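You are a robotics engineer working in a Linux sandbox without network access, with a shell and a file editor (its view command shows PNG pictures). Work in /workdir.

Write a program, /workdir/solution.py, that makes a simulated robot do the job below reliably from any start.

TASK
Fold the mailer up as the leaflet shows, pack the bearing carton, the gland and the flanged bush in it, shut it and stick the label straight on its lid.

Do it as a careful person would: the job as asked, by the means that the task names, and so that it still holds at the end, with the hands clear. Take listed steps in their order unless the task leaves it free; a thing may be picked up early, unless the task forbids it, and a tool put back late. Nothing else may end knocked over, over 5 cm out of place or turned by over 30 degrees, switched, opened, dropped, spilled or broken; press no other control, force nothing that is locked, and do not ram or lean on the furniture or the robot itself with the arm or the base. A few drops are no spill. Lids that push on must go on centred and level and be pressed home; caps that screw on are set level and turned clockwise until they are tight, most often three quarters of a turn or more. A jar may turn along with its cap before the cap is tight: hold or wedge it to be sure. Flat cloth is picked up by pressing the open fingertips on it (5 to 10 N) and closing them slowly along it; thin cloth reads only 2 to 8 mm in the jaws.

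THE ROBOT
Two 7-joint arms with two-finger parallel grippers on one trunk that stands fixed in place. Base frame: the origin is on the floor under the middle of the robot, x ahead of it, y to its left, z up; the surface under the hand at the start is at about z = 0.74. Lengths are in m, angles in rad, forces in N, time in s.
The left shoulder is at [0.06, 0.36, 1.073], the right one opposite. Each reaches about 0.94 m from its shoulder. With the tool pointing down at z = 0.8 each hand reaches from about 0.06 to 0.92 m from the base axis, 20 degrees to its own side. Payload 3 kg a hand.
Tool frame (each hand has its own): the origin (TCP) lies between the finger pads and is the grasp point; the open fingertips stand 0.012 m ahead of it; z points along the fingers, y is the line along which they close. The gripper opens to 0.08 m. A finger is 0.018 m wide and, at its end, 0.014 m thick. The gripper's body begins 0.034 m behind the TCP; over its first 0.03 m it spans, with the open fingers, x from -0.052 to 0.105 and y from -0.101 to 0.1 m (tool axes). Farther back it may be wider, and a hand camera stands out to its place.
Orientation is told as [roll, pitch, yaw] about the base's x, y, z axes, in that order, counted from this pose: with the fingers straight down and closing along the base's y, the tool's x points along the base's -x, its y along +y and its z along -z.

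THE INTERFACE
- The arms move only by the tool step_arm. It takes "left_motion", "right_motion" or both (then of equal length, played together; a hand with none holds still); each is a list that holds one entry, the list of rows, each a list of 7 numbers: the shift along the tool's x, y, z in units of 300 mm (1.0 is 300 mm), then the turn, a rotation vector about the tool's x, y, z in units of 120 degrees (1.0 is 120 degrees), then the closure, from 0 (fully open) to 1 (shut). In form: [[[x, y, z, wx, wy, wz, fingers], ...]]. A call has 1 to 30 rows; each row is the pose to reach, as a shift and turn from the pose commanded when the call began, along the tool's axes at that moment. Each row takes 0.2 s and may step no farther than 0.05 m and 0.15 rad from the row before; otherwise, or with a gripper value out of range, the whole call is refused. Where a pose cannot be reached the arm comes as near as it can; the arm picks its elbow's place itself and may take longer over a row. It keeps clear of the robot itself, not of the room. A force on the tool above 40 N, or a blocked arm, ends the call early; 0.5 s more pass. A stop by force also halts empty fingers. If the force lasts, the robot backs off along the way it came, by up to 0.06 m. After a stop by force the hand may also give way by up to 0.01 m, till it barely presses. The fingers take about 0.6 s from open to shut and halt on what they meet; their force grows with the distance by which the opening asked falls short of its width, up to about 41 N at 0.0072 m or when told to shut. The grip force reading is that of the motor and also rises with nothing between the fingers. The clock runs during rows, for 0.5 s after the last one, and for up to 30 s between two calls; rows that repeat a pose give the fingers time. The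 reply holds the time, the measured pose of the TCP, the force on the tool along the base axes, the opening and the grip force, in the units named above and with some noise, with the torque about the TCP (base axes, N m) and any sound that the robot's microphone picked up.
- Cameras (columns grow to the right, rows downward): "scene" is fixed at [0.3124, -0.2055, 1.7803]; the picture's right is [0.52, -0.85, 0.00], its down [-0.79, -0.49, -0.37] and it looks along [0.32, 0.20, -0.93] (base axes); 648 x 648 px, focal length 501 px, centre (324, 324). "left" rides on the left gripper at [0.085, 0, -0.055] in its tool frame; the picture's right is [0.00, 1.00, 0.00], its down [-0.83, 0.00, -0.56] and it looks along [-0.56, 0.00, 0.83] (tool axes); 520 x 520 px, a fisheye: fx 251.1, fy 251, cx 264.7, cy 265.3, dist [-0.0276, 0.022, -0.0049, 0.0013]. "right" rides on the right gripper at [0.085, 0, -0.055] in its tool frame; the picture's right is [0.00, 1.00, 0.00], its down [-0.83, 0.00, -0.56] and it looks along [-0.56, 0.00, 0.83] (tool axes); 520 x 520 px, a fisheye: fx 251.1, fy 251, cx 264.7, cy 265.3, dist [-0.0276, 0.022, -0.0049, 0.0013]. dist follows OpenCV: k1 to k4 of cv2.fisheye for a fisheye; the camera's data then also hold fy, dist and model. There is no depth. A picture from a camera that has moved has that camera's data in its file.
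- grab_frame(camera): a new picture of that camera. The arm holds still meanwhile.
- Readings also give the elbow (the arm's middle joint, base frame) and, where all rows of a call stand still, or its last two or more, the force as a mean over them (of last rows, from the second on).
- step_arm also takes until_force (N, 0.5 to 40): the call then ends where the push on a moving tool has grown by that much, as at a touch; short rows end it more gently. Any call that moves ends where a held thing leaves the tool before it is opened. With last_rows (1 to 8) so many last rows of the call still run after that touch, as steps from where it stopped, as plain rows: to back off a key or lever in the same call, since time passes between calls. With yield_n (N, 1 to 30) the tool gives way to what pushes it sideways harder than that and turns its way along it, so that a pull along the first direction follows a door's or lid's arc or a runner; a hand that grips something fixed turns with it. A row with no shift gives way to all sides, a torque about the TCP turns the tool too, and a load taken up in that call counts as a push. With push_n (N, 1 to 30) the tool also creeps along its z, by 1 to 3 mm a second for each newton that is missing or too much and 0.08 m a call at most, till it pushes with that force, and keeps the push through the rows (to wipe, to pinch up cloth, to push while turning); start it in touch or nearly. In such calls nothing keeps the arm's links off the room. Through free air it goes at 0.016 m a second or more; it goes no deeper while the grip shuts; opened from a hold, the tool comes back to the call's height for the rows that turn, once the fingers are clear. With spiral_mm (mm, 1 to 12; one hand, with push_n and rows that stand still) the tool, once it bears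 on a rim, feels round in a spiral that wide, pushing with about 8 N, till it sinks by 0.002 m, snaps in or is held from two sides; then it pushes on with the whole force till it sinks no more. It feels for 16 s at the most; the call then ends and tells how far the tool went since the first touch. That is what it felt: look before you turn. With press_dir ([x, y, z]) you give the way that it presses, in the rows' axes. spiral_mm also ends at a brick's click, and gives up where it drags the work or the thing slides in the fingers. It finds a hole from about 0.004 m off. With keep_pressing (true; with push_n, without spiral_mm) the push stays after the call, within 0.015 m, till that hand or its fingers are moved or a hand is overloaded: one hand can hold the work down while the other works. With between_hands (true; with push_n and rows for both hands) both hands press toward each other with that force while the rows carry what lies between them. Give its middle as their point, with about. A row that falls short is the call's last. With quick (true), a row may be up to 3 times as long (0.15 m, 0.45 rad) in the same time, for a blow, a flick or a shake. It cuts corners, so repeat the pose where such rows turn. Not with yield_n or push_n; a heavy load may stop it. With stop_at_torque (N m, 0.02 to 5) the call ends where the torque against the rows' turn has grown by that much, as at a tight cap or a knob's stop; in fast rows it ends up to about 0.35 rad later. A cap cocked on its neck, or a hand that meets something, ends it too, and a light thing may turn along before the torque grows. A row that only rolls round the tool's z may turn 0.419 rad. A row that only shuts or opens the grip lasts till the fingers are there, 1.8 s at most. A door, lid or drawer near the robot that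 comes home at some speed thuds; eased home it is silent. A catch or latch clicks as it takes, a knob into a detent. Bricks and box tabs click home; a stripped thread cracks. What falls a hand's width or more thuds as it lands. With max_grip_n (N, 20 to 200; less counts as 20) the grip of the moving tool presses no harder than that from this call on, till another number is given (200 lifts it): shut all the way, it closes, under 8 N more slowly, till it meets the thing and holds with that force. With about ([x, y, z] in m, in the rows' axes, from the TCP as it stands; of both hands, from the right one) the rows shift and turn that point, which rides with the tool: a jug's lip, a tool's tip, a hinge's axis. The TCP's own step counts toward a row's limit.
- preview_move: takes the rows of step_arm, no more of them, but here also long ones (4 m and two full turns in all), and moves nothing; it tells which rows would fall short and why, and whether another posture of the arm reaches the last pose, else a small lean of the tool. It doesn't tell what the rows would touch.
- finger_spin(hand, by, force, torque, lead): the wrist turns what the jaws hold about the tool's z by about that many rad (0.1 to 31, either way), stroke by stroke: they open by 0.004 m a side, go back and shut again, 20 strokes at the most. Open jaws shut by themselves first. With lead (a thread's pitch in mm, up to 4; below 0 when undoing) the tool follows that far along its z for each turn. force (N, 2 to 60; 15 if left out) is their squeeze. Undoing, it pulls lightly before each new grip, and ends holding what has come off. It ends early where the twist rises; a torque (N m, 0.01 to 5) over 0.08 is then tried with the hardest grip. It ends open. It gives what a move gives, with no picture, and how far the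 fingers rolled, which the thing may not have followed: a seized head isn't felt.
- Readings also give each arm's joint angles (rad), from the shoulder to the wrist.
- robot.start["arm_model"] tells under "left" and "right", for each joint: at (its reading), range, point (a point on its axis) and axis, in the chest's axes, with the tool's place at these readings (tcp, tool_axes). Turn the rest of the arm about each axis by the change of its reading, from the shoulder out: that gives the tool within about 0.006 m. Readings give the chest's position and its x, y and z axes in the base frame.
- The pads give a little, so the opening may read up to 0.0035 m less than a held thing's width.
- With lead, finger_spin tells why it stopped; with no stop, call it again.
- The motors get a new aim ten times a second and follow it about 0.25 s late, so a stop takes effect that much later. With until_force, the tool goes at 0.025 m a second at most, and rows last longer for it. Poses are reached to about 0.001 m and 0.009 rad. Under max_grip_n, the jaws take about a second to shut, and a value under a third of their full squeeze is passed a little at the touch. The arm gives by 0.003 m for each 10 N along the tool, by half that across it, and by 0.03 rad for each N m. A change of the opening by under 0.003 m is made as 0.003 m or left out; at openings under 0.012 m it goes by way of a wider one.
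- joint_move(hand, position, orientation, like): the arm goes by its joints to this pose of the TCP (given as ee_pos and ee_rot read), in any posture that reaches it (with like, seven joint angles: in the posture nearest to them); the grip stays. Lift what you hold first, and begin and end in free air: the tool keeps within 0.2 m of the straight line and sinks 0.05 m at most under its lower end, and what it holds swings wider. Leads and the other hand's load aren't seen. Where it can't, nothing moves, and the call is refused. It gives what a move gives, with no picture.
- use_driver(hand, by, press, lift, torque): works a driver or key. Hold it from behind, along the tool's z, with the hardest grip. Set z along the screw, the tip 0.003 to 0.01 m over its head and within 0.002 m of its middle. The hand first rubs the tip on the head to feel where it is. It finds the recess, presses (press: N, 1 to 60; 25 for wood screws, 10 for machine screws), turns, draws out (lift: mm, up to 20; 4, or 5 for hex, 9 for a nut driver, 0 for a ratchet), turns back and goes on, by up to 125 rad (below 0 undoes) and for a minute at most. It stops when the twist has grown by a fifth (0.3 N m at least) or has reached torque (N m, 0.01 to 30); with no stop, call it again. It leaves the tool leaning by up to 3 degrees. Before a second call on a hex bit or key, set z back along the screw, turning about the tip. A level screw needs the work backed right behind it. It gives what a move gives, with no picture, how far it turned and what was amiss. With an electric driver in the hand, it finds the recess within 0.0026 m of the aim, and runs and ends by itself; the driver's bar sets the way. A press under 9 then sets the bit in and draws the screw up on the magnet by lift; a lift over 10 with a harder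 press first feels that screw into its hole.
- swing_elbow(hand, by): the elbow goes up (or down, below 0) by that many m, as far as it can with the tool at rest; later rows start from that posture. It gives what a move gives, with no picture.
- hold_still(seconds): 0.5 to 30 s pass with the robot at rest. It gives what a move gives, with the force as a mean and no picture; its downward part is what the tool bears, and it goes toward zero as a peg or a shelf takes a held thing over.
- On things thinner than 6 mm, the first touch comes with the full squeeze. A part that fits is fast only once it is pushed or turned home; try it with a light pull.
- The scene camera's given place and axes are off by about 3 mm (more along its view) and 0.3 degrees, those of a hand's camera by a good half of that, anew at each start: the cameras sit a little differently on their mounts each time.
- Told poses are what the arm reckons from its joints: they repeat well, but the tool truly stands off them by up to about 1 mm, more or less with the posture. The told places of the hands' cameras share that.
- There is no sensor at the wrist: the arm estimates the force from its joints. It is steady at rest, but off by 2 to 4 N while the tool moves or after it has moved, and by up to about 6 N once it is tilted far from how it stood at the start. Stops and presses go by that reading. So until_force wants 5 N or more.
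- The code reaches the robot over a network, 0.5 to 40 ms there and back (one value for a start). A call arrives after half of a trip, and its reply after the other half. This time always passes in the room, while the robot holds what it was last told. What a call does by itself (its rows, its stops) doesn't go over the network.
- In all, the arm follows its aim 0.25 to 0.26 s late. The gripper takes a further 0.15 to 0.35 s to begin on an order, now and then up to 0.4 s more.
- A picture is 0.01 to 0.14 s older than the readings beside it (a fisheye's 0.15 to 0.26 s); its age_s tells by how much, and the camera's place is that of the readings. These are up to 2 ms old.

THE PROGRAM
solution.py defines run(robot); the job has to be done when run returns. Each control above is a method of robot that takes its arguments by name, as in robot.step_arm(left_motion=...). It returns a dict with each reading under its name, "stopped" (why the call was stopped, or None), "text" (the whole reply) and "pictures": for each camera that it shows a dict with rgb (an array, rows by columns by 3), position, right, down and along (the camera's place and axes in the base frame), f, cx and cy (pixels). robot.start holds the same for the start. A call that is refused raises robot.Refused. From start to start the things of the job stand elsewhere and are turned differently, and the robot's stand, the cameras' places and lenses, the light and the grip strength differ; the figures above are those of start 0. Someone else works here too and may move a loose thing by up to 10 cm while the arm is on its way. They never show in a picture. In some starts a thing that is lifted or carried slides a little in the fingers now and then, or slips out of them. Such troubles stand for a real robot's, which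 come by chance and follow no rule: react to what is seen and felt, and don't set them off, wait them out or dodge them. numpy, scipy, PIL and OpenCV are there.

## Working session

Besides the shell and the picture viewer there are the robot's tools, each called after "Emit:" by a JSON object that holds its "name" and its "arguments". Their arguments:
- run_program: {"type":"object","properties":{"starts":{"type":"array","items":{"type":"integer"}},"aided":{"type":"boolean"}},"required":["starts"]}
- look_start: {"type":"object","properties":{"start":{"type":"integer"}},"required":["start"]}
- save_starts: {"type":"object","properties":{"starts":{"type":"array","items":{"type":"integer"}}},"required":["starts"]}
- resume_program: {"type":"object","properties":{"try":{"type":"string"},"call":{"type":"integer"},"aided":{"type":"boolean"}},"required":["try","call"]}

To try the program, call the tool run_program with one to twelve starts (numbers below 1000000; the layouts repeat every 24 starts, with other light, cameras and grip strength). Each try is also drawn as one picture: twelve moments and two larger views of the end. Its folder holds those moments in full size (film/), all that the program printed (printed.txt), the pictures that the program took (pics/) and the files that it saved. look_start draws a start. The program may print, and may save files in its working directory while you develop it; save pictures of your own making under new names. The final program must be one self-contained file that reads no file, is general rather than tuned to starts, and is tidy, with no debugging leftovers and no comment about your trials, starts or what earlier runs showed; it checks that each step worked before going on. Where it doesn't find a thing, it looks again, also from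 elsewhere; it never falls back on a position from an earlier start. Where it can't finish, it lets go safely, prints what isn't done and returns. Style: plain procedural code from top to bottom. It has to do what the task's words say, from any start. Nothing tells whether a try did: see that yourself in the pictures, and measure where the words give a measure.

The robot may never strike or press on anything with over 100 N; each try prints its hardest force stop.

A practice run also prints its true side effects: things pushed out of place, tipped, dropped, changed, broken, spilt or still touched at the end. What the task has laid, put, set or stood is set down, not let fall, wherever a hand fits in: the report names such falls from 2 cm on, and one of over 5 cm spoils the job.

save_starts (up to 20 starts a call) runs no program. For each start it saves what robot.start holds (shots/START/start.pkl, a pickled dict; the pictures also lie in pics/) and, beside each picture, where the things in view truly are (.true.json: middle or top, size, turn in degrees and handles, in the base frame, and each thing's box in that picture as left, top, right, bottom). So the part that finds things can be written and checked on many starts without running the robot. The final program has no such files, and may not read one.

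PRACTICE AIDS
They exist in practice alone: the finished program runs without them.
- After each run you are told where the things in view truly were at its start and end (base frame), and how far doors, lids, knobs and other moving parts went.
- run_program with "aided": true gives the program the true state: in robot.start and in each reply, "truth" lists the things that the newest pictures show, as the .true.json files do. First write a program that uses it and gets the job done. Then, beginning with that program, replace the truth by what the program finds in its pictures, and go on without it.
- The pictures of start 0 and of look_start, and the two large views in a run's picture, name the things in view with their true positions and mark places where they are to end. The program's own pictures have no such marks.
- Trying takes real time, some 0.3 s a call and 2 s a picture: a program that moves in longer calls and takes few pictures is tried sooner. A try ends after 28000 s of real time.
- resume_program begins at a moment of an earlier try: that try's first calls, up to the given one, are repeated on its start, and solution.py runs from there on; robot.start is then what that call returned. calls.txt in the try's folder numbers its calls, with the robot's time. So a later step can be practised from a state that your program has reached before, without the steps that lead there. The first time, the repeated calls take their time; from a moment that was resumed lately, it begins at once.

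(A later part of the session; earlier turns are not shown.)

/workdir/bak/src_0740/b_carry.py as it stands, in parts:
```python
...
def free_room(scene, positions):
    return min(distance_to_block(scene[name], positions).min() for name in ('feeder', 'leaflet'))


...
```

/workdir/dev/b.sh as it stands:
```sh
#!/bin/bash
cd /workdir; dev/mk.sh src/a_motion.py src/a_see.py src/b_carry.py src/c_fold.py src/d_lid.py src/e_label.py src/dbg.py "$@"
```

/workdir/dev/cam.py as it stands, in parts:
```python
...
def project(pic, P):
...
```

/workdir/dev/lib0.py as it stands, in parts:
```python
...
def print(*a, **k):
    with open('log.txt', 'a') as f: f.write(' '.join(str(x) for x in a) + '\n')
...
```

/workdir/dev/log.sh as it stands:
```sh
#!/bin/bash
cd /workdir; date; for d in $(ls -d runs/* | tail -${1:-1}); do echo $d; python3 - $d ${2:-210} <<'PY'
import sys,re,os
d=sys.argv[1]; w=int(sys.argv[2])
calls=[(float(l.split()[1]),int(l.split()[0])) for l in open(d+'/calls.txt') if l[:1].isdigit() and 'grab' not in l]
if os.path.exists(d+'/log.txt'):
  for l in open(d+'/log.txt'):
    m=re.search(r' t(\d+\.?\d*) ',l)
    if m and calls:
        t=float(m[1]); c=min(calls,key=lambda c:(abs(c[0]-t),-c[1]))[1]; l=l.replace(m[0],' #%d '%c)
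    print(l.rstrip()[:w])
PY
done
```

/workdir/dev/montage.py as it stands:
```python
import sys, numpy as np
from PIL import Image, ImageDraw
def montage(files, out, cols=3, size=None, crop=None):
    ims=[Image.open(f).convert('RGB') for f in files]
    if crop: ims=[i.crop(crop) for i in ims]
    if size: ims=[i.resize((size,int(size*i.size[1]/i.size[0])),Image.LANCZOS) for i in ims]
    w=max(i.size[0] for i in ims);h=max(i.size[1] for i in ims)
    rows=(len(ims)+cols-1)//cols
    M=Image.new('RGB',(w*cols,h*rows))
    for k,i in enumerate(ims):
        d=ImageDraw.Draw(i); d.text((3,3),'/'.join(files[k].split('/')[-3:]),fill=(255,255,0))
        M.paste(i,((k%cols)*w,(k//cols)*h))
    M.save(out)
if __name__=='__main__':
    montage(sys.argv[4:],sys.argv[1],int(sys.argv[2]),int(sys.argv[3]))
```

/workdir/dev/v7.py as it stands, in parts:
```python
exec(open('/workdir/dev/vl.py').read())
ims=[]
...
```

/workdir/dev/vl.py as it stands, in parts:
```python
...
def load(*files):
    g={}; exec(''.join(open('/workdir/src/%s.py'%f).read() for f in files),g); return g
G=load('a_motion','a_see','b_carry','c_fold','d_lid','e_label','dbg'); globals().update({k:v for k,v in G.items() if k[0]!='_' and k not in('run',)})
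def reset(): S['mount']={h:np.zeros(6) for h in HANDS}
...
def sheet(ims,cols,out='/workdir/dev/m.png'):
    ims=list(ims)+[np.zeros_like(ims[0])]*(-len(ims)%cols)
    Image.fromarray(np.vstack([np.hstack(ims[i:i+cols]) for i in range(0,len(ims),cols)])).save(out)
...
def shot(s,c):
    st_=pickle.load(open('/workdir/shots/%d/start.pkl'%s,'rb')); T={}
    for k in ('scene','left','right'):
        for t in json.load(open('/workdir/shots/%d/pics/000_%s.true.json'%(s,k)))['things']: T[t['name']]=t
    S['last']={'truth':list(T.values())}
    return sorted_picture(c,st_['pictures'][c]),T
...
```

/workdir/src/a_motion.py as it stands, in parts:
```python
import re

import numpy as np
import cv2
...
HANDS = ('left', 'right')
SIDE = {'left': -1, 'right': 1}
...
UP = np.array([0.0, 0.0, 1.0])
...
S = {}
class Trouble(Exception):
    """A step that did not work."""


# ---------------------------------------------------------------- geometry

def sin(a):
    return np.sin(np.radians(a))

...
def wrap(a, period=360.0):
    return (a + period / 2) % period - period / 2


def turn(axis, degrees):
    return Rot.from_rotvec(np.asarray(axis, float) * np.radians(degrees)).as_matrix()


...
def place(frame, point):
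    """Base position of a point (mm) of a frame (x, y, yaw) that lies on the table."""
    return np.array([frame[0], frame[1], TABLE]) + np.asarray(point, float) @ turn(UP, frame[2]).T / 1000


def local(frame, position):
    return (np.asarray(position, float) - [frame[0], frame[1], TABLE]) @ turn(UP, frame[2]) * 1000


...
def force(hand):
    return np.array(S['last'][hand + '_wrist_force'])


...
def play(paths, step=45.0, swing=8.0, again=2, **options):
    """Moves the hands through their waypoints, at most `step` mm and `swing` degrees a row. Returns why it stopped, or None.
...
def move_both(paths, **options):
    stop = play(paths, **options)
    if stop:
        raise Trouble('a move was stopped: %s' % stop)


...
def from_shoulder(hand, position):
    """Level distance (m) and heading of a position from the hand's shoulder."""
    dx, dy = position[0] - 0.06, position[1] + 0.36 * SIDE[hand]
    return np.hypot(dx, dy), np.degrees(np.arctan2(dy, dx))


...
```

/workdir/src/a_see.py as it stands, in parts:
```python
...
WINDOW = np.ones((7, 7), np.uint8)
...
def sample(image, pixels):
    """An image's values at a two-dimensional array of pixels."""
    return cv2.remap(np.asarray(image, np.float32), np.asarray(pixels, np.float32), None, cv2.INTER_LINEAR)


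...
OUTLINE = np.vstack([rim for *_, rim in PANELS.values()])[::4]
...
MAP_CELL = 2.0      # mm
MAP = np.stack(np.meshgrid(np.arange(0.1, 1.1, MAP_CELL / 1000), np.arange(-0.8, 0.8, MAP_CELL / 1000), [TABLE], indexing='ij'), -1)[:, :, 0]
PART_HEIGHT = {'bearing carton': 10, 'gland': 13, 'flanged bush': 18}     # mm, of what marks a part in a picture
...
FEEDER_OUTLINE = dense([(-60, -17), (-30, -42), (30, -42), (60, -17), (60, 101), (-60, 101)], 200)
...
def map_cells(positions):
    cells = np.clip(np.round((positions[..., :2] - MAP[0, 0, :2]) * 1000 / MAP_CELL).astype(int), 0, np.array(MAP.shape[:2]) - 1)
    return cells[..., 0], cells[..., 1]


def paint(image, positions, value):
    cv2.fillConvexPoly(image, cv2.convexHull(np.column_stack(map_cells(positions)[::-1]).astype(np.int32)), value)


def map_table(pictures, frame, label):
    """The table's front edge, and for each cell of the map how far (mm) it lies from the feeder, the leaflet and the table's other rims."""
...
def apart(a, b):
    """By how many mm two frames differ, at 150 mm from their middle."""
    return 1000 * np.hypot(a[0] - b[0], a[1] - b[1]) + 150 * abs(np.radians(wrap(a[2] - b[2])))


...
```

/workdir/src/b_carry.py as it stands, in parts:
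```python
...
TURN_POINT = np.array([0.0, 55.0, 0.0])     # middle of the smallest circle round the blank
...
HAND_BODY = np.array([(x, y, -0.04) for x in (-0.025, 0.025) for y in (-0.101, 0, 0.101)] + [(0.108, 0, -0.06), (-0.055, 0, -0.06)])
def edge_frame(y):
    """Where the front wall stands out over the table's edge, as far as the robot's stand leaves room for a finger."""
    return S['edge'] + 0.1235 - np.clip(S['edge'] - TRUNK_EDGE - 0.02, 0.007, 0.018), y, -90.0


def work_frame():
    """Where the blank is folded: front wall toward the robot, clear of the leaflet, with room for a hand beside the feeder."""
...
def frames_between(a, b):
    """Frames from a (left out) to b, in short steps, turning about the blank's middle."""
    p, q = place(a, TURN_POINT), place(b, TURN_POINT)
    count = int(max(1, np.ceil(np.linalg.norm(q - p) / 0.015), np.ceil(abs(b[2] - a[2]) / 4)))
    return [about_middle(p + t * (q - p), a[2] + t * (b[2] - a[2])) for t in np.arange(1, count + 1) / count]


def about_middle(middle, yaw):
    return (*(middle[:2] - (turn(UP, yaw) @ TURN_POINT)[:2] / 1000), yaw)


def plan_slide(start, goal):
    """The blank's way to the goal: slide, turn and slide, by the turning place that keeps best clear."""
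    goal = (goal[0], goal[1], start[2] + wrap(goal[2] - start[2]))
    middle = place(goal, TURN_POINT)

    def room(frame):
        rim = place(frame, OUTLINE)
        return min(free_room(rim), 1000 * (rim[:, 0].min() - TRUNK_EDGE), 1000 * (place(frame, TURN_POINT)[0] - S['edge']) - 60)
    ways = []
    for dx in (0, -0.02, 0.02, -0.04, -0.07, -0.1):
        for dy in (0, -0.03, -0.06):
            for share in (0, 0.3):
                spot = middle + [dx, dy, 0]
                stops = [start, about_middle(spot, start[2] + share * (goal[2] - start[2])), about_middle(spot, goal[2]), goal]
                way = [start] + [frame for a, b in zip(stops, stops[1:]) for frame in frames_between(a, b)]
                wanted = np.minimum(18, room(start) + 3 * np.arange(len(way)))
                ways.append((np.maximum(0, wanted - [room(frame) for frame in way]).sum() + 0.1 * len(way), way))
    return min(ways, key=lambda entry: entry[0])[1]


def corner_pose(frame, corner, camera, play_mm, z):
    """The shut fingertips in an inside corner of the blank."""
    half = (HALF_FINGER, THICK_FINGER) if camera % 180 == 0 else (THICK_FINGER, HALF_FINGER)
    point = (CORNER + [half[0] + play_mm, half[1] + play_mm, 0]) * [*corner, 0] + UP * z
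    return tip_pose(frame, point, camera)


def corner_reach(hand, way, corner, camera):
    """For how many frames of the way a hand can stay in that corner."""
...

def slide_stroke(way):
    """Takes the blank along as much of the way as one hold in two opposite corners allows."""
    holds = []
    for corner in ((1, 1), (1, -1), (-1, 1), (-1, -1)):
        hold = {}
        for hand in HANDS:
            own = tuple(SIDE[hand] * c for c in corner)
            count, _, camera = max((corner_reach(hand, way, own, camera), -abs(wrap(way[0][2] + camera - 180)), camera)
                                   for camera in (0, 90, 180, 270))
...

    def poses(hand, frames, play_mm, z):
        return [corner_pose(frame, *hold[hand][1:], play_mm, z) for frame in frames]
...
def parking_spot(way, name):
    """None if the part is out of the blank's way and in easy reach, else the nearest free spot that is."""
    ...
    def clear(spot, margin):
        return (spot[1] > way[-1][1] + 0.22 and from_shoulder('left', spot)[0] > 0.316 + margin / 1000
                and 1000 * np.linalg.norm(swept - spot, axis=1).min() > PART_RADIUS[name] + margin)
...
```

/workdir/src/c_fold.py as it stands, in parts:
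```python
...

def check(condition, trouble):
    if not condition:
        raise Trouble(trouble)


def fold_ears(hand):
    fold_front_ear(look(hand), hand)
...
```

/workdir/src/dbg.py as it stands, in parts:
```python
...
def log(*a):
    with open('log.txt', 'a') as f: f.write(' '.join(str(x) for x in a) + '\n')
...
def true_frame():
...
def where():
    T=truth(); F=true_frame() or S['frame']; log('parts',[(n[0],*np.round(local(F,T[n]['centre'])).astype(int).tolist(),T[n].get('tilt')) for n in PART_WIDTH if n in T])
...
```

```bash
cd /workdir; dev/log.sh 1 170
```

```text
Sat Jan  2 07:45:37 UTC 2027
runs/089_start25
v01 lrlr #7 fit 0.000 err(0.3 0.5 -0.0) moved 0.6
v02 label 1.00 [   0.436   -0.414 -119.192] err(-1.4 0.6 -0.2)
v03 bearing carton 1.09 [ 0.449  0.17  55.21 ] err(-1.3 3.6 -1) tilt 0
v04 gland 1.01 [  0.652   0.285 -20.324] err(0.2 0.5 -1) tilt 0
v05 flanged bush 1.35 [0.396 0.071 0.   ] err(-0.3 -0.1 0) tilt 0
== STAGE done, 5 left #7 M(-0.3 -0.5 0.0)
edge 0.304 work [  0.48   0.09 -90.  ] from [ 0.58  -0.235 -8.031]
v06 bearing carton 0.97 [ 0.45   0.165 57.39 ] err(0.2 -1.5 1) tilt 0
gripped bearing carton #16 L(-184.4 377.7 19.3) F(0 -3 -1) g49.8 M(-0.4 -0.5 0.0)
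parked bearing carton #18 L(-87.4 649.3 19.5) F(-0 -1 3) g49.8 M(-0.4 -0.4 0.0)
v07 bearing carton 0.98 [0.585 0.419 7.601] err(1.6 -0.3 2) tilt 0
v08 gland 1.08 [  0.653   0.283 -19.012] err(0.6 -0.7 -0) tilt 0
gripped gland #29 L(-1.3 525.0 19.8) F(-2 -1 0) g35.8 M(-0.5 -0.3 0.1)
parked gland #31 L(5.6 561.9 20.1) F(-1 -3 1) g35.8 M(-0.5 -0.3 0.1)
v09 gland 1.11 [ 0.665  0.32  -4.212] err(1.2 -0.2 -0) tilt 0
v10 flanged bush 1.43 [0.395 0.071 0.   ] err(-0.7 0.0 0) tilt 0
gripped flanged bush #42 L(-225.5 277.4 18.7) F(1 -1 1) g27.7 M(-0.4 -0.5 0.0)
parked flanged bush #45 L(-271.5 664.4 18.9) F(-1 -1 -0) g27.7 M(-0.4 -0.4 0.0)
v11 flanged bush 1.41 [0.404 0.46  0.   ] err(0.2 -0.3 0) tilt 0
v12 lr #53 fit 0.002 err(0.4 0.6 -0.0) moved 0.7
caged #58 L(-159.9 73.6 12.3) F(-2 -2 1) g0.0 R(160.6 -73.3 12.7) F(0 -1 -0) g0.0 M(-0.5 -0.3 0.1)
STOP stopped in row 18 (left hand): the force on the tool passed its limit at 56 N (the reading [] [[-0.152, 0.387, 0.284, 2.705, -1.023, 0.126, 0.145], [0.749, 0.463, -0
TROUBLE a move was stopped: stopped in row 18 (left hand): the force on the tool passed its limit at 56 N (the readings are from after the stop); the commanded pose is no
trouble #60 L(-252.3 439.2 12.6) F(-1 -0 0) g0.0 R(-152.2 101.0 13.1) F(-1 -0 2) g0.0 M(-202.3 270.7 -48.2)
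```

```bash
cd /workdir; grep STOP runs/089_start25/log.txt; tail -5 runs/089_start25/calls.txt; ls runs/089_start25/film; python3 dev/montage.py dev/m.png 3 520 runs/089_start25/trouble.png runs/089_start25/film/10* runs/089_start25/film/11*; cat dev/kin.py
```

```text
STOP stopped in row 18 (left hand): the force on the tool passed its limit at 56 N (the reading [] [[-0.152, 0.387, 0.284, 2.705, -1.023, 0.126, 0.145], [0.749, 0.463, -0.126, 2.487, 0.276, 0.201, 1.36]]
57 85.2 s step_arm
58 86.5 s step_arm
59 93.1 s step_arm
60 97.2 s step_arm
61 97.2 s grab_frame
00_0s.png
01_9s.png
02_22s.png
03_29s.png
04_40s.png
05_46s.png
06_59s.png
07_66s.png
08_78s.png
09_84s.png
10_97s.png
11_97s.png
import numpy as np, pickle
from scipy.spatial.transform import Rotation as Rot
ST=pickle.load(open('/workdir/shots/4/start.pkl','rb'))
CH=np.array([0,0,1.073])
def rodr(a,t):
    K=np.array([[0,-a[2],a[1]],[a[2],0,-a[0]],[-a[1],a[0],0]]); return np.eye(3)+np.sin(t)*K+(1-np.cos(t))*K@K
class Arm:
    def __init__(s,h):
        m=ST['arm_model'][h]; s.h=h; s.q0=np.array(m['at']); s.lim=np.array(m['range']); s.P=np.array(m['point'])+CH; s.A=np.array(m['axis']); s.A/=np.linalg.norm(s.A,axis=1)[:,None]
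        s.t=np.array(m['tcp'])+CH; s.R=Rot.from_matrix(np.array(m['tool_axes']).T).as_matrix()
        s.home=np.array([0,0,0,2.1,0,1.0,0])
    def fk(s,q):
        R=np.eye(3); t=np.zeros(3); P=[];A=[];F=[]
        for i in range(7):
            P.append(R@s.P[i]+t); A.append(R@s.A[i]); Q=rodr(s.A[i],q[i]-s.q0[i]); t=t+R@(s.P[i]-Q@s.P[i]); R=R@Q
        return R@s.t+t,R@s.R,np.array(P),np.array(A)
    def ik(s,p,R,q,n=40,null=0.0):
        q=np.array(q,float)
        for it in range(n):
            t,Rt,P,A=s.fk(q); e=np.r_[p-t,0.3*Rot.from_matrix(R@Rt.T).as_rotvec()]
            if np.linalg.norm(e)<2e-4 and (it>8 or not null): break
            J=np.vstack([np.cross(A,t-P).T,0.3*A.T])
            u=(q-s.lim.mean(1))/(np.ptp(s.lim,axis=1)/2); w=1/(1+20*np.clip(np.abs(u)-0.85,0,1)**2/0.0225)
            Jp=(J*w).T@np.linalg.inv((J*w)@J.T+1e-5*np.eye(6)); dq=Jp@e
            if null: dq+=(np.eye(7)-Jp@J)@(-null*u**3*w)
            m=np.abs(dq).max(); q=np.clip(q+dq*min(1,0.3/max(m,1e-9)),s.lim[:,0],s.lim[:,1])
        t,Rt,P,A=s.fk(q)
        return q,np.linalg.norm(p-t)+0.3*Rot.from_matrix(R@Rt.T).magnitude()
    def margin(s,q): return np.minimum(q-s.lim[:,0],s.lim[:,1]-q)
    def balls(s,q,gap=0.08):
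        t,R,P,A=s.fk(q); B=[]
        def seg(a,b,r,n): B.extend([(*(a+(b-a)*k/(n-1)),r) for k in range(n)])
        seg(P[0]-[0,0,0.3],P[0],0.075,4); seg(P[0],P[2],0.065,5); seg(P[3]-A[3]*0.05,P[3]+A[3]*0.05,0.06,2)
        w=P[4]; f=A[4]*np.sign(A[4]@(P[4]-P[3])); e=w-f*0.384
        seg(e,w-f*0.2,0.062,4); sgn=1
        seg(w-f*0.2+A[5]*0.04*sgn,w+A[5]*0.08*sgn,0.05,4); seg(w-A[5]*0.02,w,0.055,2)
        z=R[:,2]; seg(t-z*0.245,t-z*0.13,0.048,3)
        return np.array(B)
ARM={h:Arm(h) for h in ('left','right')}
def look_R(z,xh):
    z=np.array(z,float); z/=np.linalg.norm(z); x=np.array(xh,float); x-=z*(x@z); x/=np.linalg.norm(x); return np.column_stack([x,np.cross(z,x),z])
def best(h,p,R):
    a=ARM[h]; out=(-9,None)
    for q7 in (-2.5,-0.8,1.0):
        q,e=a.ik(np.array(p),R,[0.3,0.3,0,2.1,0,0.8,q7],60,0.3)
        if e<2e-3 and a.margin(q).min()>out[0]: out=(a.margin(q).min(),q)
    return out
```

View /workdir/dev/m.png

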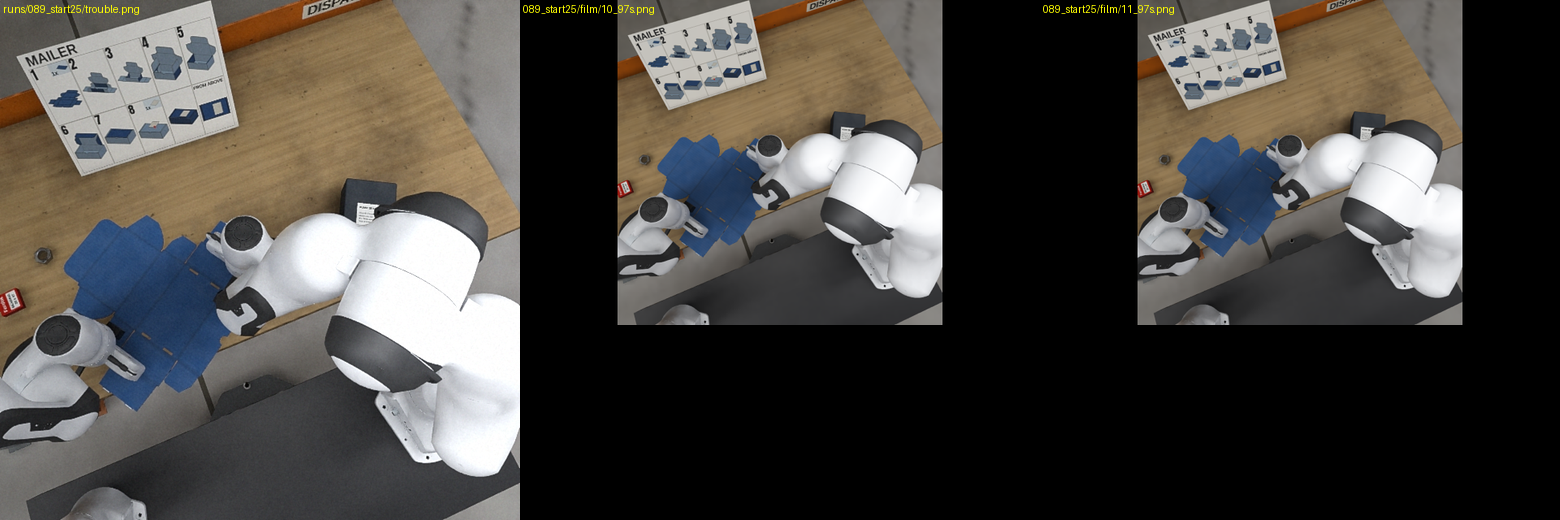

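```bash
cd /workdir; cat > dev/k5.py <<'E'
import sys; sys.path.insert(0,'dev'); from kin import *
a=ARM['left']; print(np.round(a.lim,2).tolist())
D=np.diag([-1.,1,-1])
for z in (0.752,0.80,0.87,0.97):
    q=np.array([0,0.3,0,2.1,0,0.8,0.]); out=[]
    for r in (0.7,0.6,0.5,0.45,0.42,0.4,0.38,0.36,0.34,0.32,0.3,0.28):
        q,e=a.ik(np.array([0.06+r,0.36,z]),D,q,80); out.append('%.2f:%.2f/%.2f%s'%(r,q[3],q[5],'!' if e>2e-3 else ''))
    print(z,' '.join(out))
E
python3 dev/k5.py; grep -n "step_arm" runs/089_start25/calls.txt | tail -3; ls runs/089_start25
```

```text
[[-2.86, 2.86], [-1.73, 1.73], [-2.86, 2.86], [0.1, 3.04], [-2.86, 2.86], [-0.58, 3.12], [-3.65, 2.08]]
0.752 0.70:1.52/0.70 0.60:1.98/0.47 0.50:2.35/0.27 0.45:2.51/0.18 0.42:2.60/0.13 0.40:2.66/0.09 0.38:2.72/0.05 0.36:2.78/0.01 0.34:2.84/-0.03 0.32:2.90/-0.07 0.30:2.95/-0.11 0.28:3.00/-0.16
0.8 0.70:1.56/0.76 0.60:2.02/0.55 0.50:2.38/0.37 0.45:2.55/0.29 0.42:2.64/0.25 0.40:2.71/0.22 0.38:2.77/0.19 0.36:2.83/0.16 0.34:2.89/0.13 0.32:2.95/0.10 0.30:3.01/0.08 0.28:3.04/0.05!
0.87 0.70:1.58/0.87 0.60:2.03/0.68 0.50:2.40/0.53 0.45:2.57/0.48 0.42:2.67/0.45 0.40:2.73/0.43 0.38:2.79/0.42 0.36:2.85/0.41 0.34:2.92/0.40 0.32:2.98/0.40 0.30:3.04/0.40 0.28:3.04/0.41!
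0.97 0.70:1.53/1.05 0.60:1.99/0.89 0.50:2.36/0.79 0.45:2.52/0.76 0.42:2.61/0.76 0.40:2.68/0.76 0.38:2.74/0.76 0.36:2.79/0.77 0.34:2.85/0.79 0.32:2.91/0.81 0.30:2.96/0.84 0.28:3.02/0.87
58:58 86.5 s step_arm
59:59 93.1 s step_arm
60:60 97.2 s step_arm
aims.pkl
calls.txt
film
film.png
log.txt
pics
printed.txt
room.npy
solution.py
trouble.pkl
trouble.png
v01_mailer.pkl
v02_label.pkl
v03_part.pkl
v04_part.pkl
v05_part.pkl
v06_part.pkl
v07_part.pkl
v08_part.pkl
v09_part.pkl
v10_part.pkl
v11_part.pkl
v12_mailer.pkl
```

```bash
cd /workdir; cat > src/t8.py <<'E'
def q(h): return ' '.join('%.2f'%a for a in S['last'][h+'_joint angles'])
def FIRST():
    F=S['frame']; way=plan_slide(F,edge_frame(S['work'][1])); rel={h:(local(F,S['aim'][h][0]),turn(UP,F[2]).T@S['aim'][h][1]) for h in HANDS}
    def P(h,f,dz=0): return place(f,rel[h][0]+UP*dz),turn(UP,f[2])@rel[h][1],0
    move_both({h:[P(h,f) for f in way[1:15]] for h in HANDS},step=16,swing=4.5)
    for i in range(15,len(way),2):
        t=S['last']['time']; stop=play({h:[P(h,f) for f in way[i:i+2]] for h in HANDS},step=16,swing=4.5)
        log(i,'%.1f'%(S['last']['time']-t),*['r%.3f %s F%s |'%(from_shoulder(h,S['aim'][h][0])[0],q(h),np.round(force(h))) for h in HANDS])
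        if stop: log(S['last']['text'][:1500]); break
    raise Trouble('end')
E
dev/b.sh src/t8.py
```

```text
(no output)
```

Emit:
{"name": "resume_program", "arguments": {"try": "089_start25", "call": 58, "aided": true}}

```text
start 25: the program ran to its end; ended at 103 s after 11 calls; force stops 1, the hardest at 44 N; side effects: none; picture: runs/090_start25/film.png
truly, at the start (base frame, m): mailer middle [0.58, -0.236, 0.741], turned -8.0 degrees; bearing carton middle [0.45, 0.166, 0.748], turned -34.0 degrees; mailer inside top [0.58, -0.232, 0.743], turned -8.0 degrees; gland middle [0.652, 0.284, 0.748], turned 131.0 degrees; flanged bush middle [0.396, 0.071, 0.749], turned 149.0 degrees; label middle [0.435, -0.415, 0.815], turned -119.0 degrees; mailer front wall middle [0.567, -0.326, 0.741], turned to 0.0 degrees (shut 90.0, open 0.0); label feeder middle [0.473, -0.436, 0.777], turned -119.0 degrees; mailer right front ear middle [0.687, -0.342, 0.741], turned to -0.0 degrees (shut 90.0, open 0.0); mailer left front ear middle [0.447, -0.308, 0.741], turned to -0.0 degrees (shut 90.0, open 0.0); mailer tuck flap middle [0.617, 0.029, 0.741], turned to -0.0 degrees (shut 90.0, open 0.0); mailer right outer wall middle [0.709, -0.254, 0.741], turned to -0.0 degrees (shut 90.0, open 0.0); mailer left outer wall middle [0.45, -0.218, 0.741], turned to -0.0 degrees (shut 90.0, open 0.0); mailer back wall middle [0.592, -0.145, 0.741], turned to -0.0 degrees (shut 90.0, open 0.0); mailer right wall top middle [0.745, -0.259, 0.741], turned to 0.0 degrees (shut 90.0, open 0.0); mailer left wall top middle [0.414, -0.212, 0.741], turned to 0.0 degrees (shut 90.0, open 0.0)
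truly, at the end (base frame, m): mailer middle [0.41, 0.077, 0.742], turned -76.0 degrees; bearing carton middle [0.583, 0.419, 0.748], turned 6.0 degrees; mailer inside top [0.414, 0.078, 0.743], turned -76.0 degrees; gland middle [0.664, 0.32, 0.748], turned 146.0 degrees; flanged bush middle [0.404, 0.46, 0.749], turned -165.0 degrees; label middle [0.435, -0.415, 0.815], turned -119.0 degrees; mailer left back ear middle [0.468, 0.217, 0.742], turned to 0.2 degrees (shut 90.0, open 0.0); mailer right front ear middle [0.353, -0.062, 0.742], turned to 0.0 degrees (shut 90.0, open 0.0); mailer right wall top middle [0.452, -0.084, 0.742], turned to 0.1 degrees (shut 90.0, open 0.0); mailer left wall top middle [0.369, 0.239, 0.742], turned to 0.0 degrees (shut 90.0, open 0.0); mailer left outer wall middle [0.378, 0.204, 0.742], turned to -0.0 degrees (shut 90.0, open 0.0); mailer right outer wall middle [0.443, -0.05, 0.742], turned to -0.0 degrees (shut 90.0, open 0.0); mailer right inner wall middle [0.46, -0.118, 0.742], turned to 0.0 degrees (shut 90.0, open 0.0); mailer left inner wall middle [0.361, 0.273, 0.742], turned to 0.0 degrees (shut 90.0, open 0.0); mailer left lid wing middle [0.559, 0.23, 0.742], turned to 0.1 degrees (shut 90.0, open 0.0); mailer back wall middle [0.499, 0.1, 0.742], turned to -0.0 degrees (shut 90.0, open 0.0)
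truly, parts that move: mailer front wall turns from 90 (shut) to 0 (open) degrees: 0 at the start, 0 to 0 on the way, 0 at the end; mailer right front ear turns from 90 (shut) to 0 (open) degrees: -0 at the start, -0 to 0.2 on the way, 0 at the end; mailer left front ear turns from 90 (shut) to 0 (open) degrees: -0 at the start, -0 to -0 on the way, -0 at the end; mailer tuck flap turns from 90 (shut) to 0 (open) degrees: -0 at the start, -0 to -0 on the way, -0 at the end; mailer right outer wall turns from 90 (shut) to 0 (open) degrees: -0 at the start, -0 to -0 on the way, -0 at the end; mailer left outer wall turns from 90 (shut) to 0 (open) degrees: -0 at the start, -0 to -0 on the way, -0 at the end; mailer back wall turns from 90 (shut) to 0 (open) degrees: -0 at the start, -0 to -0 on the way, -0 at the end; mailer right wall top turns from 90 (shut) to 0 (open) degrees: 0 at the start, 0 to 0.1 on the way, 0.1 at the end
Stopped, as end. Not done: first, folding the mailer, packing the parts, shutting the lid, sticking the label.
```

```bash
cd /workdir; dev/log.sh 1 170
```

```text
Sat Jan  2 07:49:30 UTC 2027
runs/090_start25
15 1.3 r0.377 0.18 0.41 0.28 2.66 -0.90 0.14 0.87 F[-2. -2.  0.] | r0.552 0.45 0.60 -0.06 2.16 0.09 0.38 0.80 F[ 1. -2.  3.] |
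17 1.3 r0.351 0.17 0.37 0.21 2.72 -0.99 0.09 0.83 F[-1. -1.  2.] | r0.542 0.52 0.59 -0.07 2.20 0.10 0.36 0.90 F[-0. -1.  2.] |
19 1.4 r0.326 0.18 0.35 0.11 2.77 -1.10 0.04 0.82 F[-1. -1.  1.] | r0.535 0.59 0.57 -0.07 2.23 0.12 0.35 0.98 F[ 0. -2. -0.] |
21 1.0 r0.332 0.07 0.36 0.16 2.76 -1.09 0.06 0.61 F[-2. -1.  0.] | r0.508 0.62 0.53 -0.09 2.32 0.16 0.29 1.09 F[ 0. -2.  1.] |
23 0.9 r0.341 -0.04 0.37 0.21 2.74 -1.06 0.09 0.39 F[-2. -1.  0.] | r0.483 0.67 0.50 -0.11 2.40 0.21 0.25 1.21 F[ 0. -1.  0.] |
25 1.0 r0.353 -0.13 0.39 0.27 2.71 -1.03 0.12 0.18 F[-2. -2.  1.] | r0.460 0.73 0.47 -0.12 2.48 0.27 0.21 1.33 F[ 1. -0.  1.] |
27 0.9 r0.369 -0.21 0.41 0.33 2.67 -1.00 0.15 -0.02 F[-3.  0. -0.] | r0.439 0.81 0.44 -0.14 2.53 0.32 0.18 1.47 F[ 1. -3. -0.] |
29 1.2 r0.386 -0.29 0.43 0.38 2.62 -0.97 0.19 -0.21 F[-1.  2.  0.] | r0.422 0.87 0.42 -0.14 2.58 0.38 0.15 1.60 F[-0. -4.  1.] |
STOP stopped in row 2 (left hand): the force on the tool passed its limit at 44 N (the readings [] [[-0.363, 0.464, 0.449, 2.583, -0.977, 0.241, -0.321], [0.927, 0.412, -
31 1.1 r0.399 -0.36 0.46 0.45 2.58 -0.98 0.24 -0.32 F[-1. -1.  1.] | r0.412 0.93 0.41 -0.14 2.61 0.43 0.14 1.70 F[-1.  1.  1.] |
time: 102.9
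left_ee_pos: [0.4439, 0.2499, 0.7525]
left_ee_rot: [0.0, 0.004, -1.327]
left_wrist_force: [-1.0, -1.0, 1.2]
left_wrist_torque: [0.15, 0.01, -0.02]
left_finger_gap: 0.0
left_finger_force: 0.2
left_joint angles: [-0.363, 0.464, 0.449, 2.583, -0.977, 0.241, -0.321]
left_elbow: [0.2671, 0.4008, 1.322]
right_ee_pos: [0.3774, -0.0969, 0.7525]
right_ee_rot: [-0.002, -0.002, -1.33]
right_wrist_force: [-1.0, 1.0, 0.7]
right_wrist_torque: [0.04, -0.07, 0.02]
right_finger_gap: 0.0
right_finger_force: 22.8
right_joint angles: [0.927, 0.412, -0.143, 2.609, 0.429, 0.138, 1.7]
right_elbow: [0.1901, -0.2062, 1.3299]
left joints allow a turn about the tool's z of: [3.491, -4.014]
right joints allow a turn about the tool's z of: [0.873, -6.283]
chest position: [-0.0005, 0.0002, 1.073]
chest axes: [[1.0, 0.0, 0.0002], [0.0, 1.0, -0.0001], [-0.0002, 0.0001, 1.0]]
stops so far: 1, the hardest at 44 N
stopped in row 2 (left hand): the force on the tool passed its limit at 44 N (the readings are from after the stop); the commanded pose is now the measured one
TROUBLE end
trouble #68 L(-202.6 461.4 12.5) F(-1 -1 1) g0.0 R(-220.0 108.7 12.5) F(-1 1 1) g0.0 M(-211.6 285.9 -67.7)
```

```bash
cd /workdir; python3 - <<'E'
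s=open('src/b_carry.py').read()
a=s.index('def plan_slide'); b=s.index('def corner_pose')
s=s[:a]+'''def on_table(frame):
    """The frame, moved back if need be so that no flap hangs over the table's edge, where it would catch on its way back."""
    return (frame[0] + max(0, S['edge'] + 0.005 - place(frame, OUTLINE)[:, 0].min()), *frame[1:])


def plan_slide(start, goal):
    """The blank's way to the goal: slide, turn and slide, by the turning place that keeps best clear."""
    twist = wrap(goal[2] - start[2])
    if apart(start, goal) < 45:
        return [start] + frames_between(start, (*goal[:2], start[2] + twist))
    ways = []
    for dx, dy, share in product((0, 0.04), (0, -0.04, -0.08, -0.16, 0.04, 0.08), (0, 0.3, 0.6)):
        spot, end = place(goal, TURN_POINT) + (dx, dy, 0), (*goal[:2], start[2] + twist)
        stops = [start] + [on_table(frame) for frame in (about_middle(spot, start[2] + share * twist), about_middle(spot, end[2]), end)]
        way = [start] + [on_table(frame) for a, b in zip(stops, stops[1:]) for frame in frames_between(a, b)]
        room = np.array([free_room(place(frame, OUTLINE)) for frame in way])
        tight = np.maximum(0, np.minimum(14, room[0] + 3 * np.arange(len(way))) - room)
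        ways.append(((tight ** 2).sum() / 5 + 0.2 * len(way) + 30 * max(0, dy), way + frames_between(way[-1], end)))
    return min(ways, key=lambda entry: entry[0])[1]


'''+s[b:]
a=s.index('def slide_stroke'); b=s.index('    def poses(hand, frames')
s=s[:a]+'''def choose_hold(way):
    """The two opposite corners in which the hands can take the blank farthest along its way, and how far that is."""
    holds = []
    for corner in ((1, 1), (1, -1), (-1, 1), (-1, -1)):
        hold = {}
        for hand in HANDS:
            own = tuple(SIDE[hand] * c for c in corner)
            count, _, camera = max((corner_reach(hand, way, own, camera), -abs(wrap(way[0][2] + camera - 180)), camera)
                                   for camera in (0, 90, 180, 270))
            hold[hand] = (count, own, camera)
        holds.append((min(entry[0] for entry in hold.values()), hold))
    return max(holds, key=lambda entry: entry[0])


def slide_stroke(way):
    """Takes the blank along as much of the way as one hold allows, unless it has moved or a fingertip comes down on it."""
    count, hold = choose_hold(way)
    check(count > 1, 'the hands have no room to slide the mailer')

'''+s[b:]
open('src/b_carry.py','w').write(s)
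s=open('src/a_motion.py').read()
s=s.replace("import re\n","import re\nfrom itertools import product\n").replace('''    """A step that did not work."""
''','''    """A step that did not work."""


def check(condition, trouble):
    if not condition:
        raise Trouble(trouble)
''')
open('src/a_motion.py','w').write(s)
s=open('src/c_fold.py').read()
s=s.replace('''def check(condition, trouble):
    if not condition:
        raise Trouble(trouble)


''','')
open('src/c_fold.py','w').write(s)
E
cat > dev/mkmaps.py <<'E'
exec(open('/workdir/dev/vl.py').read())
import cam
fish=G['project']
G['project']=lambda p,P,m=None: cam.project(p,P) if p['hand']=='scene' else fish(p,P,m)
out={}
for s in range(24):
    reset(); p,T=shot(s,'left'); q,T=shot(s,'right'); F=true_frame()
    raw=pickle.load(open('shots/%d/start.pkl'%s,'rb'))['pictures']['scene']
    r,g,b=cv2.split(cv2.GaussianBlur(raw['rgb'].astype(np.float32),(0,0),.7)); tint=(b-r)/(b+r+12); fl=(r-g)/(r+g+12)
    sc=dict(raw,hand='scene',wood=(tint<-.14)&(fl<.22)&(r>70))
    L=(*T['label']['centre'][:2],T['label']['yaw'])
    w=sample(sc['wood'],cam.project(sc,MAP))>.5; w=cv2.erode(w.astype(np.uint8),WINDOW); cols=w[:,np.abs(MAP[0,:,1])<.5]; f=cols.argmax(0)[cols.any(0)]
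    edge=MAP[np.bincount(f).argmax()-2,0,0]
    sc['wood']=sc['wood']; e2,room=map_table([p,q,sc],F,L)
    room=np.where(MAP[...,0]<edge+.1,np.maximum(room,0),room)
    free=np.uint8((room>0)|((MAP[...,0]<edge+.3)&(np.abs(MAP[...,1])<.55))); paint(free,place(L,FEEDER_OUTLINE),0)
    room=MAP_CELL*(cv2.distanceTransform(free,cv2.DIST_L2,5)-cv2.distanceTransform(1-free,cv2.DIST_L2,5))
    out[s]=dict(edge=edge,room=room.astype(np.float16),frame=F,label=L,parts={n:(*T[n]['centre'][:2],T[n]['yaw']+90) for n in PART_HEIGHT})
pickle.dump(out,open('dev/maps.pkl','wb'))
E
python3 dev/mkmaps.py
cat > dev/v8.py <<'E'
exec(open('/workdir/dev/vl.py').read())
M=pickle.load(open('dev/maps.pkl','rb')); ims=[]
for s,m in M.items():
    S.update(m); S['room']=S['room'].astype(np.float32); S['parts']=dict(m['parts']); F=S['frame']
    W=work_frame(); goal=edge_frame(W[1]); txt=[]; low=99; n=0; p0=free_room(place(F,OUTLINE))
    im=np.zeros((*MAP.shape[:2],3),np.uint8); im[S['room']>0]=(150,120,80); im[MAP[...,0]<S['edge']]=90
    for k in range(8):
        way=plan_slide(F,goal); full=way+frames_between(way[-1],(*W[:2],way[-1][2]))
        for nme in PART_HEIGHT:
            cv2.circle(im,tuple(int(v) for v in map_cells(np.array(S['parts'][nme]))[::-1]),10,(255,0,0),4)
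            try: sp=parking_spot(full,nme)
            except Trouble: txt.append('NOSPOT'); continue
            if sp is not None: S['parts'][nme]=(*sp,0); n+=1
        c,h=choose_hold(way); txt.append('%d/%d'%(c,len(way)))
        if c<2: txt.append('STUCK'); break
        for f in way[:c]: im[map_cells(place(f,OUTLINE))]=(60,60,255); low=min(low,free_room(place(f,OUTLINE)))
        F=way[c-1]
        if c==len(way): break
    for nme in PART_HEIGHT: cv2.circle(im,tuple(int(v) for v in map_cells(np.array(S['parts'][nme]))[::-1]),10,(0,255,0),4)
    print(s,'edge %.3f yaw %4.0f work %.3f %.2f room0 %.0f low %.0f workroom %.0f parks %d'%(S['edge'],S['frame'][2],W[0],W[1],p0,low,free_room(place(W,OUTLINE)),n),*txt)
    ims.append(cv2.putText(cv2.resize(im[::-1,::-1][:,40:-80],None,fx=.38,fy=.38,interpolation=cv2.INTER_AREA),str(s),(2,16),0,.6,(255,255,0),2))
sheet(ims,6)
E
python3 dev/v8.py
```

```text
0 edge 0.354 yaw -115 work 0.480 0.09 room0 36 low 36 workroom 104 parks 2 15/15
1 edge 0.300 yaw   -8 work 0.480 0.09 room0 2 low 2 workroom 52 parks 3 32/32
2 edge 0.350 yaw -106 work 0.480 0.09 room0 2 low 2 workroom 50 parks 3 10/10
3 edge 0.304 yaw  -78 work 0.470 0.09 room0 62 low 32 workroom 18 parks 3 13/13
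4 edge 0.254 yaw  -91 work 0.465 0.09 room0 7 low 7 workroom 20 parks 3 17/17
5 edge 0.406 yaw   98 work 0.525 0.10 room0 3 low 3 workroom 66 parks 3 20/56 32/37 8/8
6 edge 0.394 yaw  -23 work 0.510 0.12 room0 40 low 99 workroom 85 parks 2 0/22 STUCK
7 edge 0.292 yaw -155 work 0.480 0.09 room0 80 low 48 workroom 27 parks 3 17/21 3/3
8 edge 0.246 yaw  -84 work 0.470 0.09 room0 104 low 93 workroom 18 parks 3 4/14 11/11
9 edge 0.170 yaw  -76 work 0.385 0.09 room0 27 low 99 workroom 20 parks 2 1/13 STUCK
10 edge 0.402 yaw   69 work 0.525 0.15 room0 41 low 24 workroom 83 parks 3 22/44 15/24 11/11
11 edge 0.396 yaw -158 work 0.515 0.09 room0 68 low 56 workroom 105 parks 2 22/22
12 edge 0.406 yaw  118 work 0.525 0.09 room0 10 low 4 workroom 25 parks 3 12/60 19/50 15/33 17/17
13 edge 0.306 yaw  103 work 0.480 0.09 room0 18 low 18 workroom 67 parks 3 25/47 21/23 3/3
14 edge 0.248 yaw -118 work 0.450 0.09 room0 100 low 69 workroom 16 parks 3 9/17 9/9
15 edge 0.396 yaw -120 work 0.515 0.09 room0 2 low 2 workroom 82 parks 3 26/26
16 edge 0.354 yaw -166 work 0.480 0.09 room0 39 low 34 workroom 82 parks 3 24/24
17 edge 0.300 yaw   65 work 0.480 0.11 room0 92 low 56 workroom 56 parks 3 22/44 23/23
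18 edge 0.398 yaw -120 work 0.515 0.09 room0 10 low 10 workroom 48 parks 2 21/21
19 edge 0.304 yaw -120 work 0.480 0.09 room0 65 low 54 workroom 32 parks 3 21/23 3/3
20 edge 0.298 yaw  -83 work 0.480 0.11 room0 68 low 62 workroom 25 parks 3 9/9
21 edge 0.350 yaw  135 work 0.480 0.09 room0 108 low 32 workroom 82 parks 3 17/39 23/23
22 edge 0.448 yaw  151 work 0.565 0.09 room0 73 low 43 workroom 129 parks 3 7/34 29/29
23 edge 0.250 yaw  -68 work 0.480 0.10 room0 46 low 46 workroom 21 parks 3 24/24
```

View /workdir/dev/m.png

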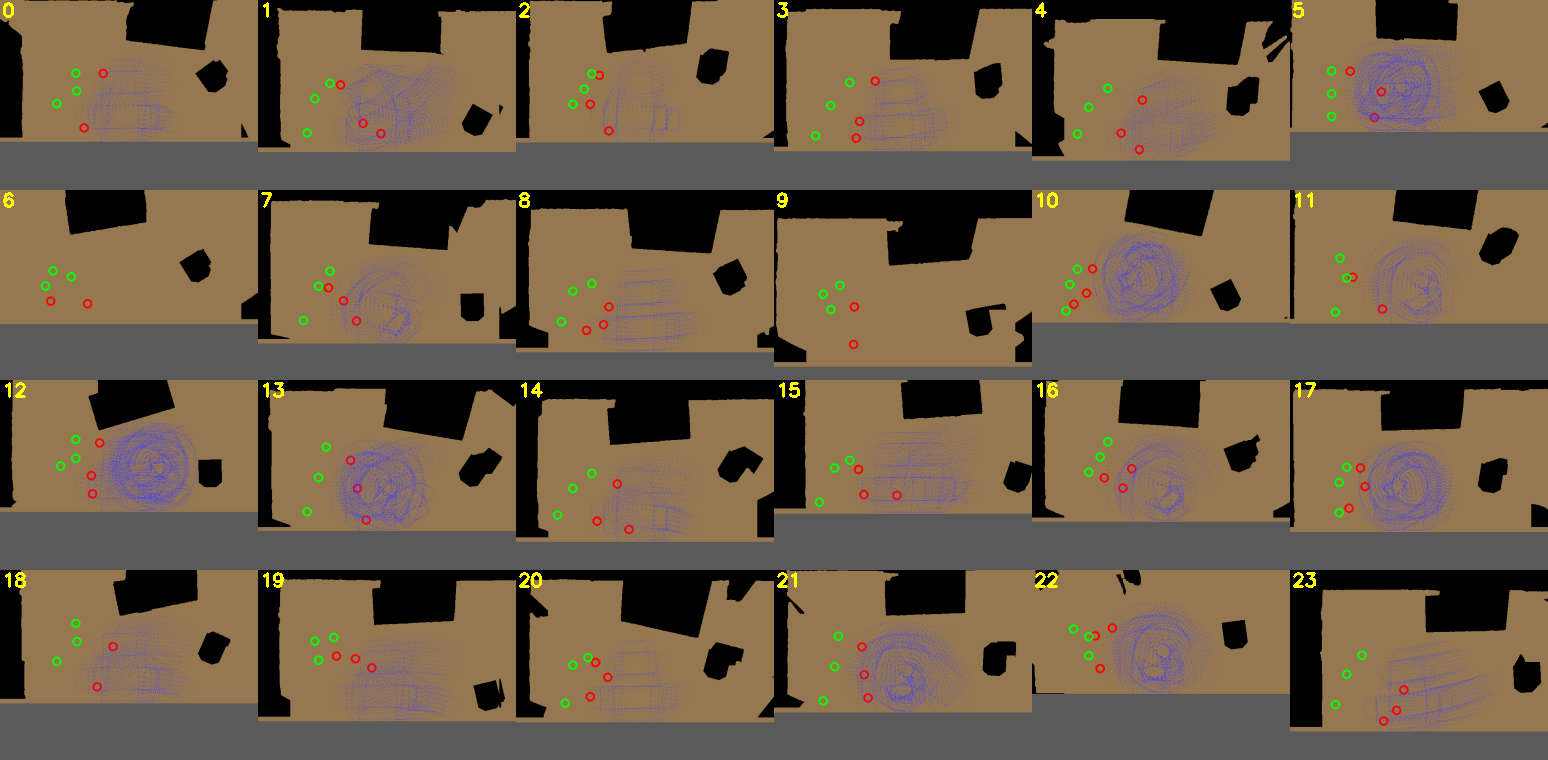

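```bash
cd /workdir; sed -i 's/edge=MAP\[np.bincount(f).argmax()-2,0,0\]/edge=max(.2,round(MAP[np.bincount(f).argmax()-2,0,0]*20)\/20)/' dev/mkmaps.py; python3 dev/mkmaps.py; python3 dev/v8.py | grep -E "STUCK|^(9|8|12|22) "; cat > dev/v9.py <<'E'
exec(open('/workdir/dev/vl.py').read())
M=pickle.load(open('dev/maps.pkl','rb'))
for s in (6,9):
    S.update(M[s]); F=S['frame']; print(s,np.round(F,3),np.round(S['label'],3))
    for corner in ((1,1),(1,-1),(-1,1),(-1,-1)):
        p=corner_pose(F,corner,0,4,0)[0]
        print(corner,np.round(p[:2],3),'across %.3f'%(p[1]-F[1]),'rL %.3f rR %.3f'%(from_shoulder('left',p)[0],from_shoulder('right',p)[0]),[int(free_room(p+HAND_BODY@corner_pose(F,corner,c,4,0)[1].T)) for c in (0,90,180,270)])
E
python3 dev/v9.py
```

```text
6 edge 0.400 yaw  -23 work 0.515 0.12 room0 40 low 99 workroom 81 parks 2 0/22 STUCK
8 edge 0.250 yaw  -84 work 0.470 0.09 room0 104 low 89 workroom 18 parks 3 4/14 11/11
9 edge 0.200 yaw  -76 work 0.385 0.09 room0 27 low 99 workroom 20 parks 2 1/14 STUCK
12 edge 0.400 yaw  118 work 0.515 0.09 room0 10 low 6 workroom 34 parks 4 12/60 19/50 17/25 9/9
22 edge 0.450 yaw  151 work 0.565 0.09 room0 73 low 42 workroom 129 parks 3 7/34 29/29
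6 [  0.609  -0.037 -22.867] [  0.665  -0.33  -58.   ]
(1, 1) [ 0.789 -0.03 ] across 0.007 rL 0.827 rR 0.800 [46, 36, 60, 36]
(1, -1) [ 0.73  -0.171] across -0.134 rL 0.854 rR 0.696 [-31, 8, -31, -22]
(-1, 1) [0.489 0.097] across 0.134 rL 0.503 rR 0.626 [305, 293, 312, 293]
(-1, -1) [ 0.429 -0.044] across -0.007 rL 0.547 rR 0.486 [216, 208, 249, 208]
9 [ 3.4000e-01 -4.6000e-02 -7.5781e+01] [  0.374  -0.368 -79.   ]
(1, 1) [ 0.454 -0.185] across -0.139 rL 0.673 rR 0.431 [17, 2, 53, 2]
(1, -1) [ 0.306 -0.223] across -0.177 rL 0.632 rR 0.282 [4, -5, 44, -5]
(-1, 1) [0.374 0.131] across 0.177 rL 0.389 rR 0.583 [228, 233, 228, 281]
(-1, -1) [0.226 0.093] across 0.139 rL 0.314 rR 0.483 [317, 324, 352, 324]
```

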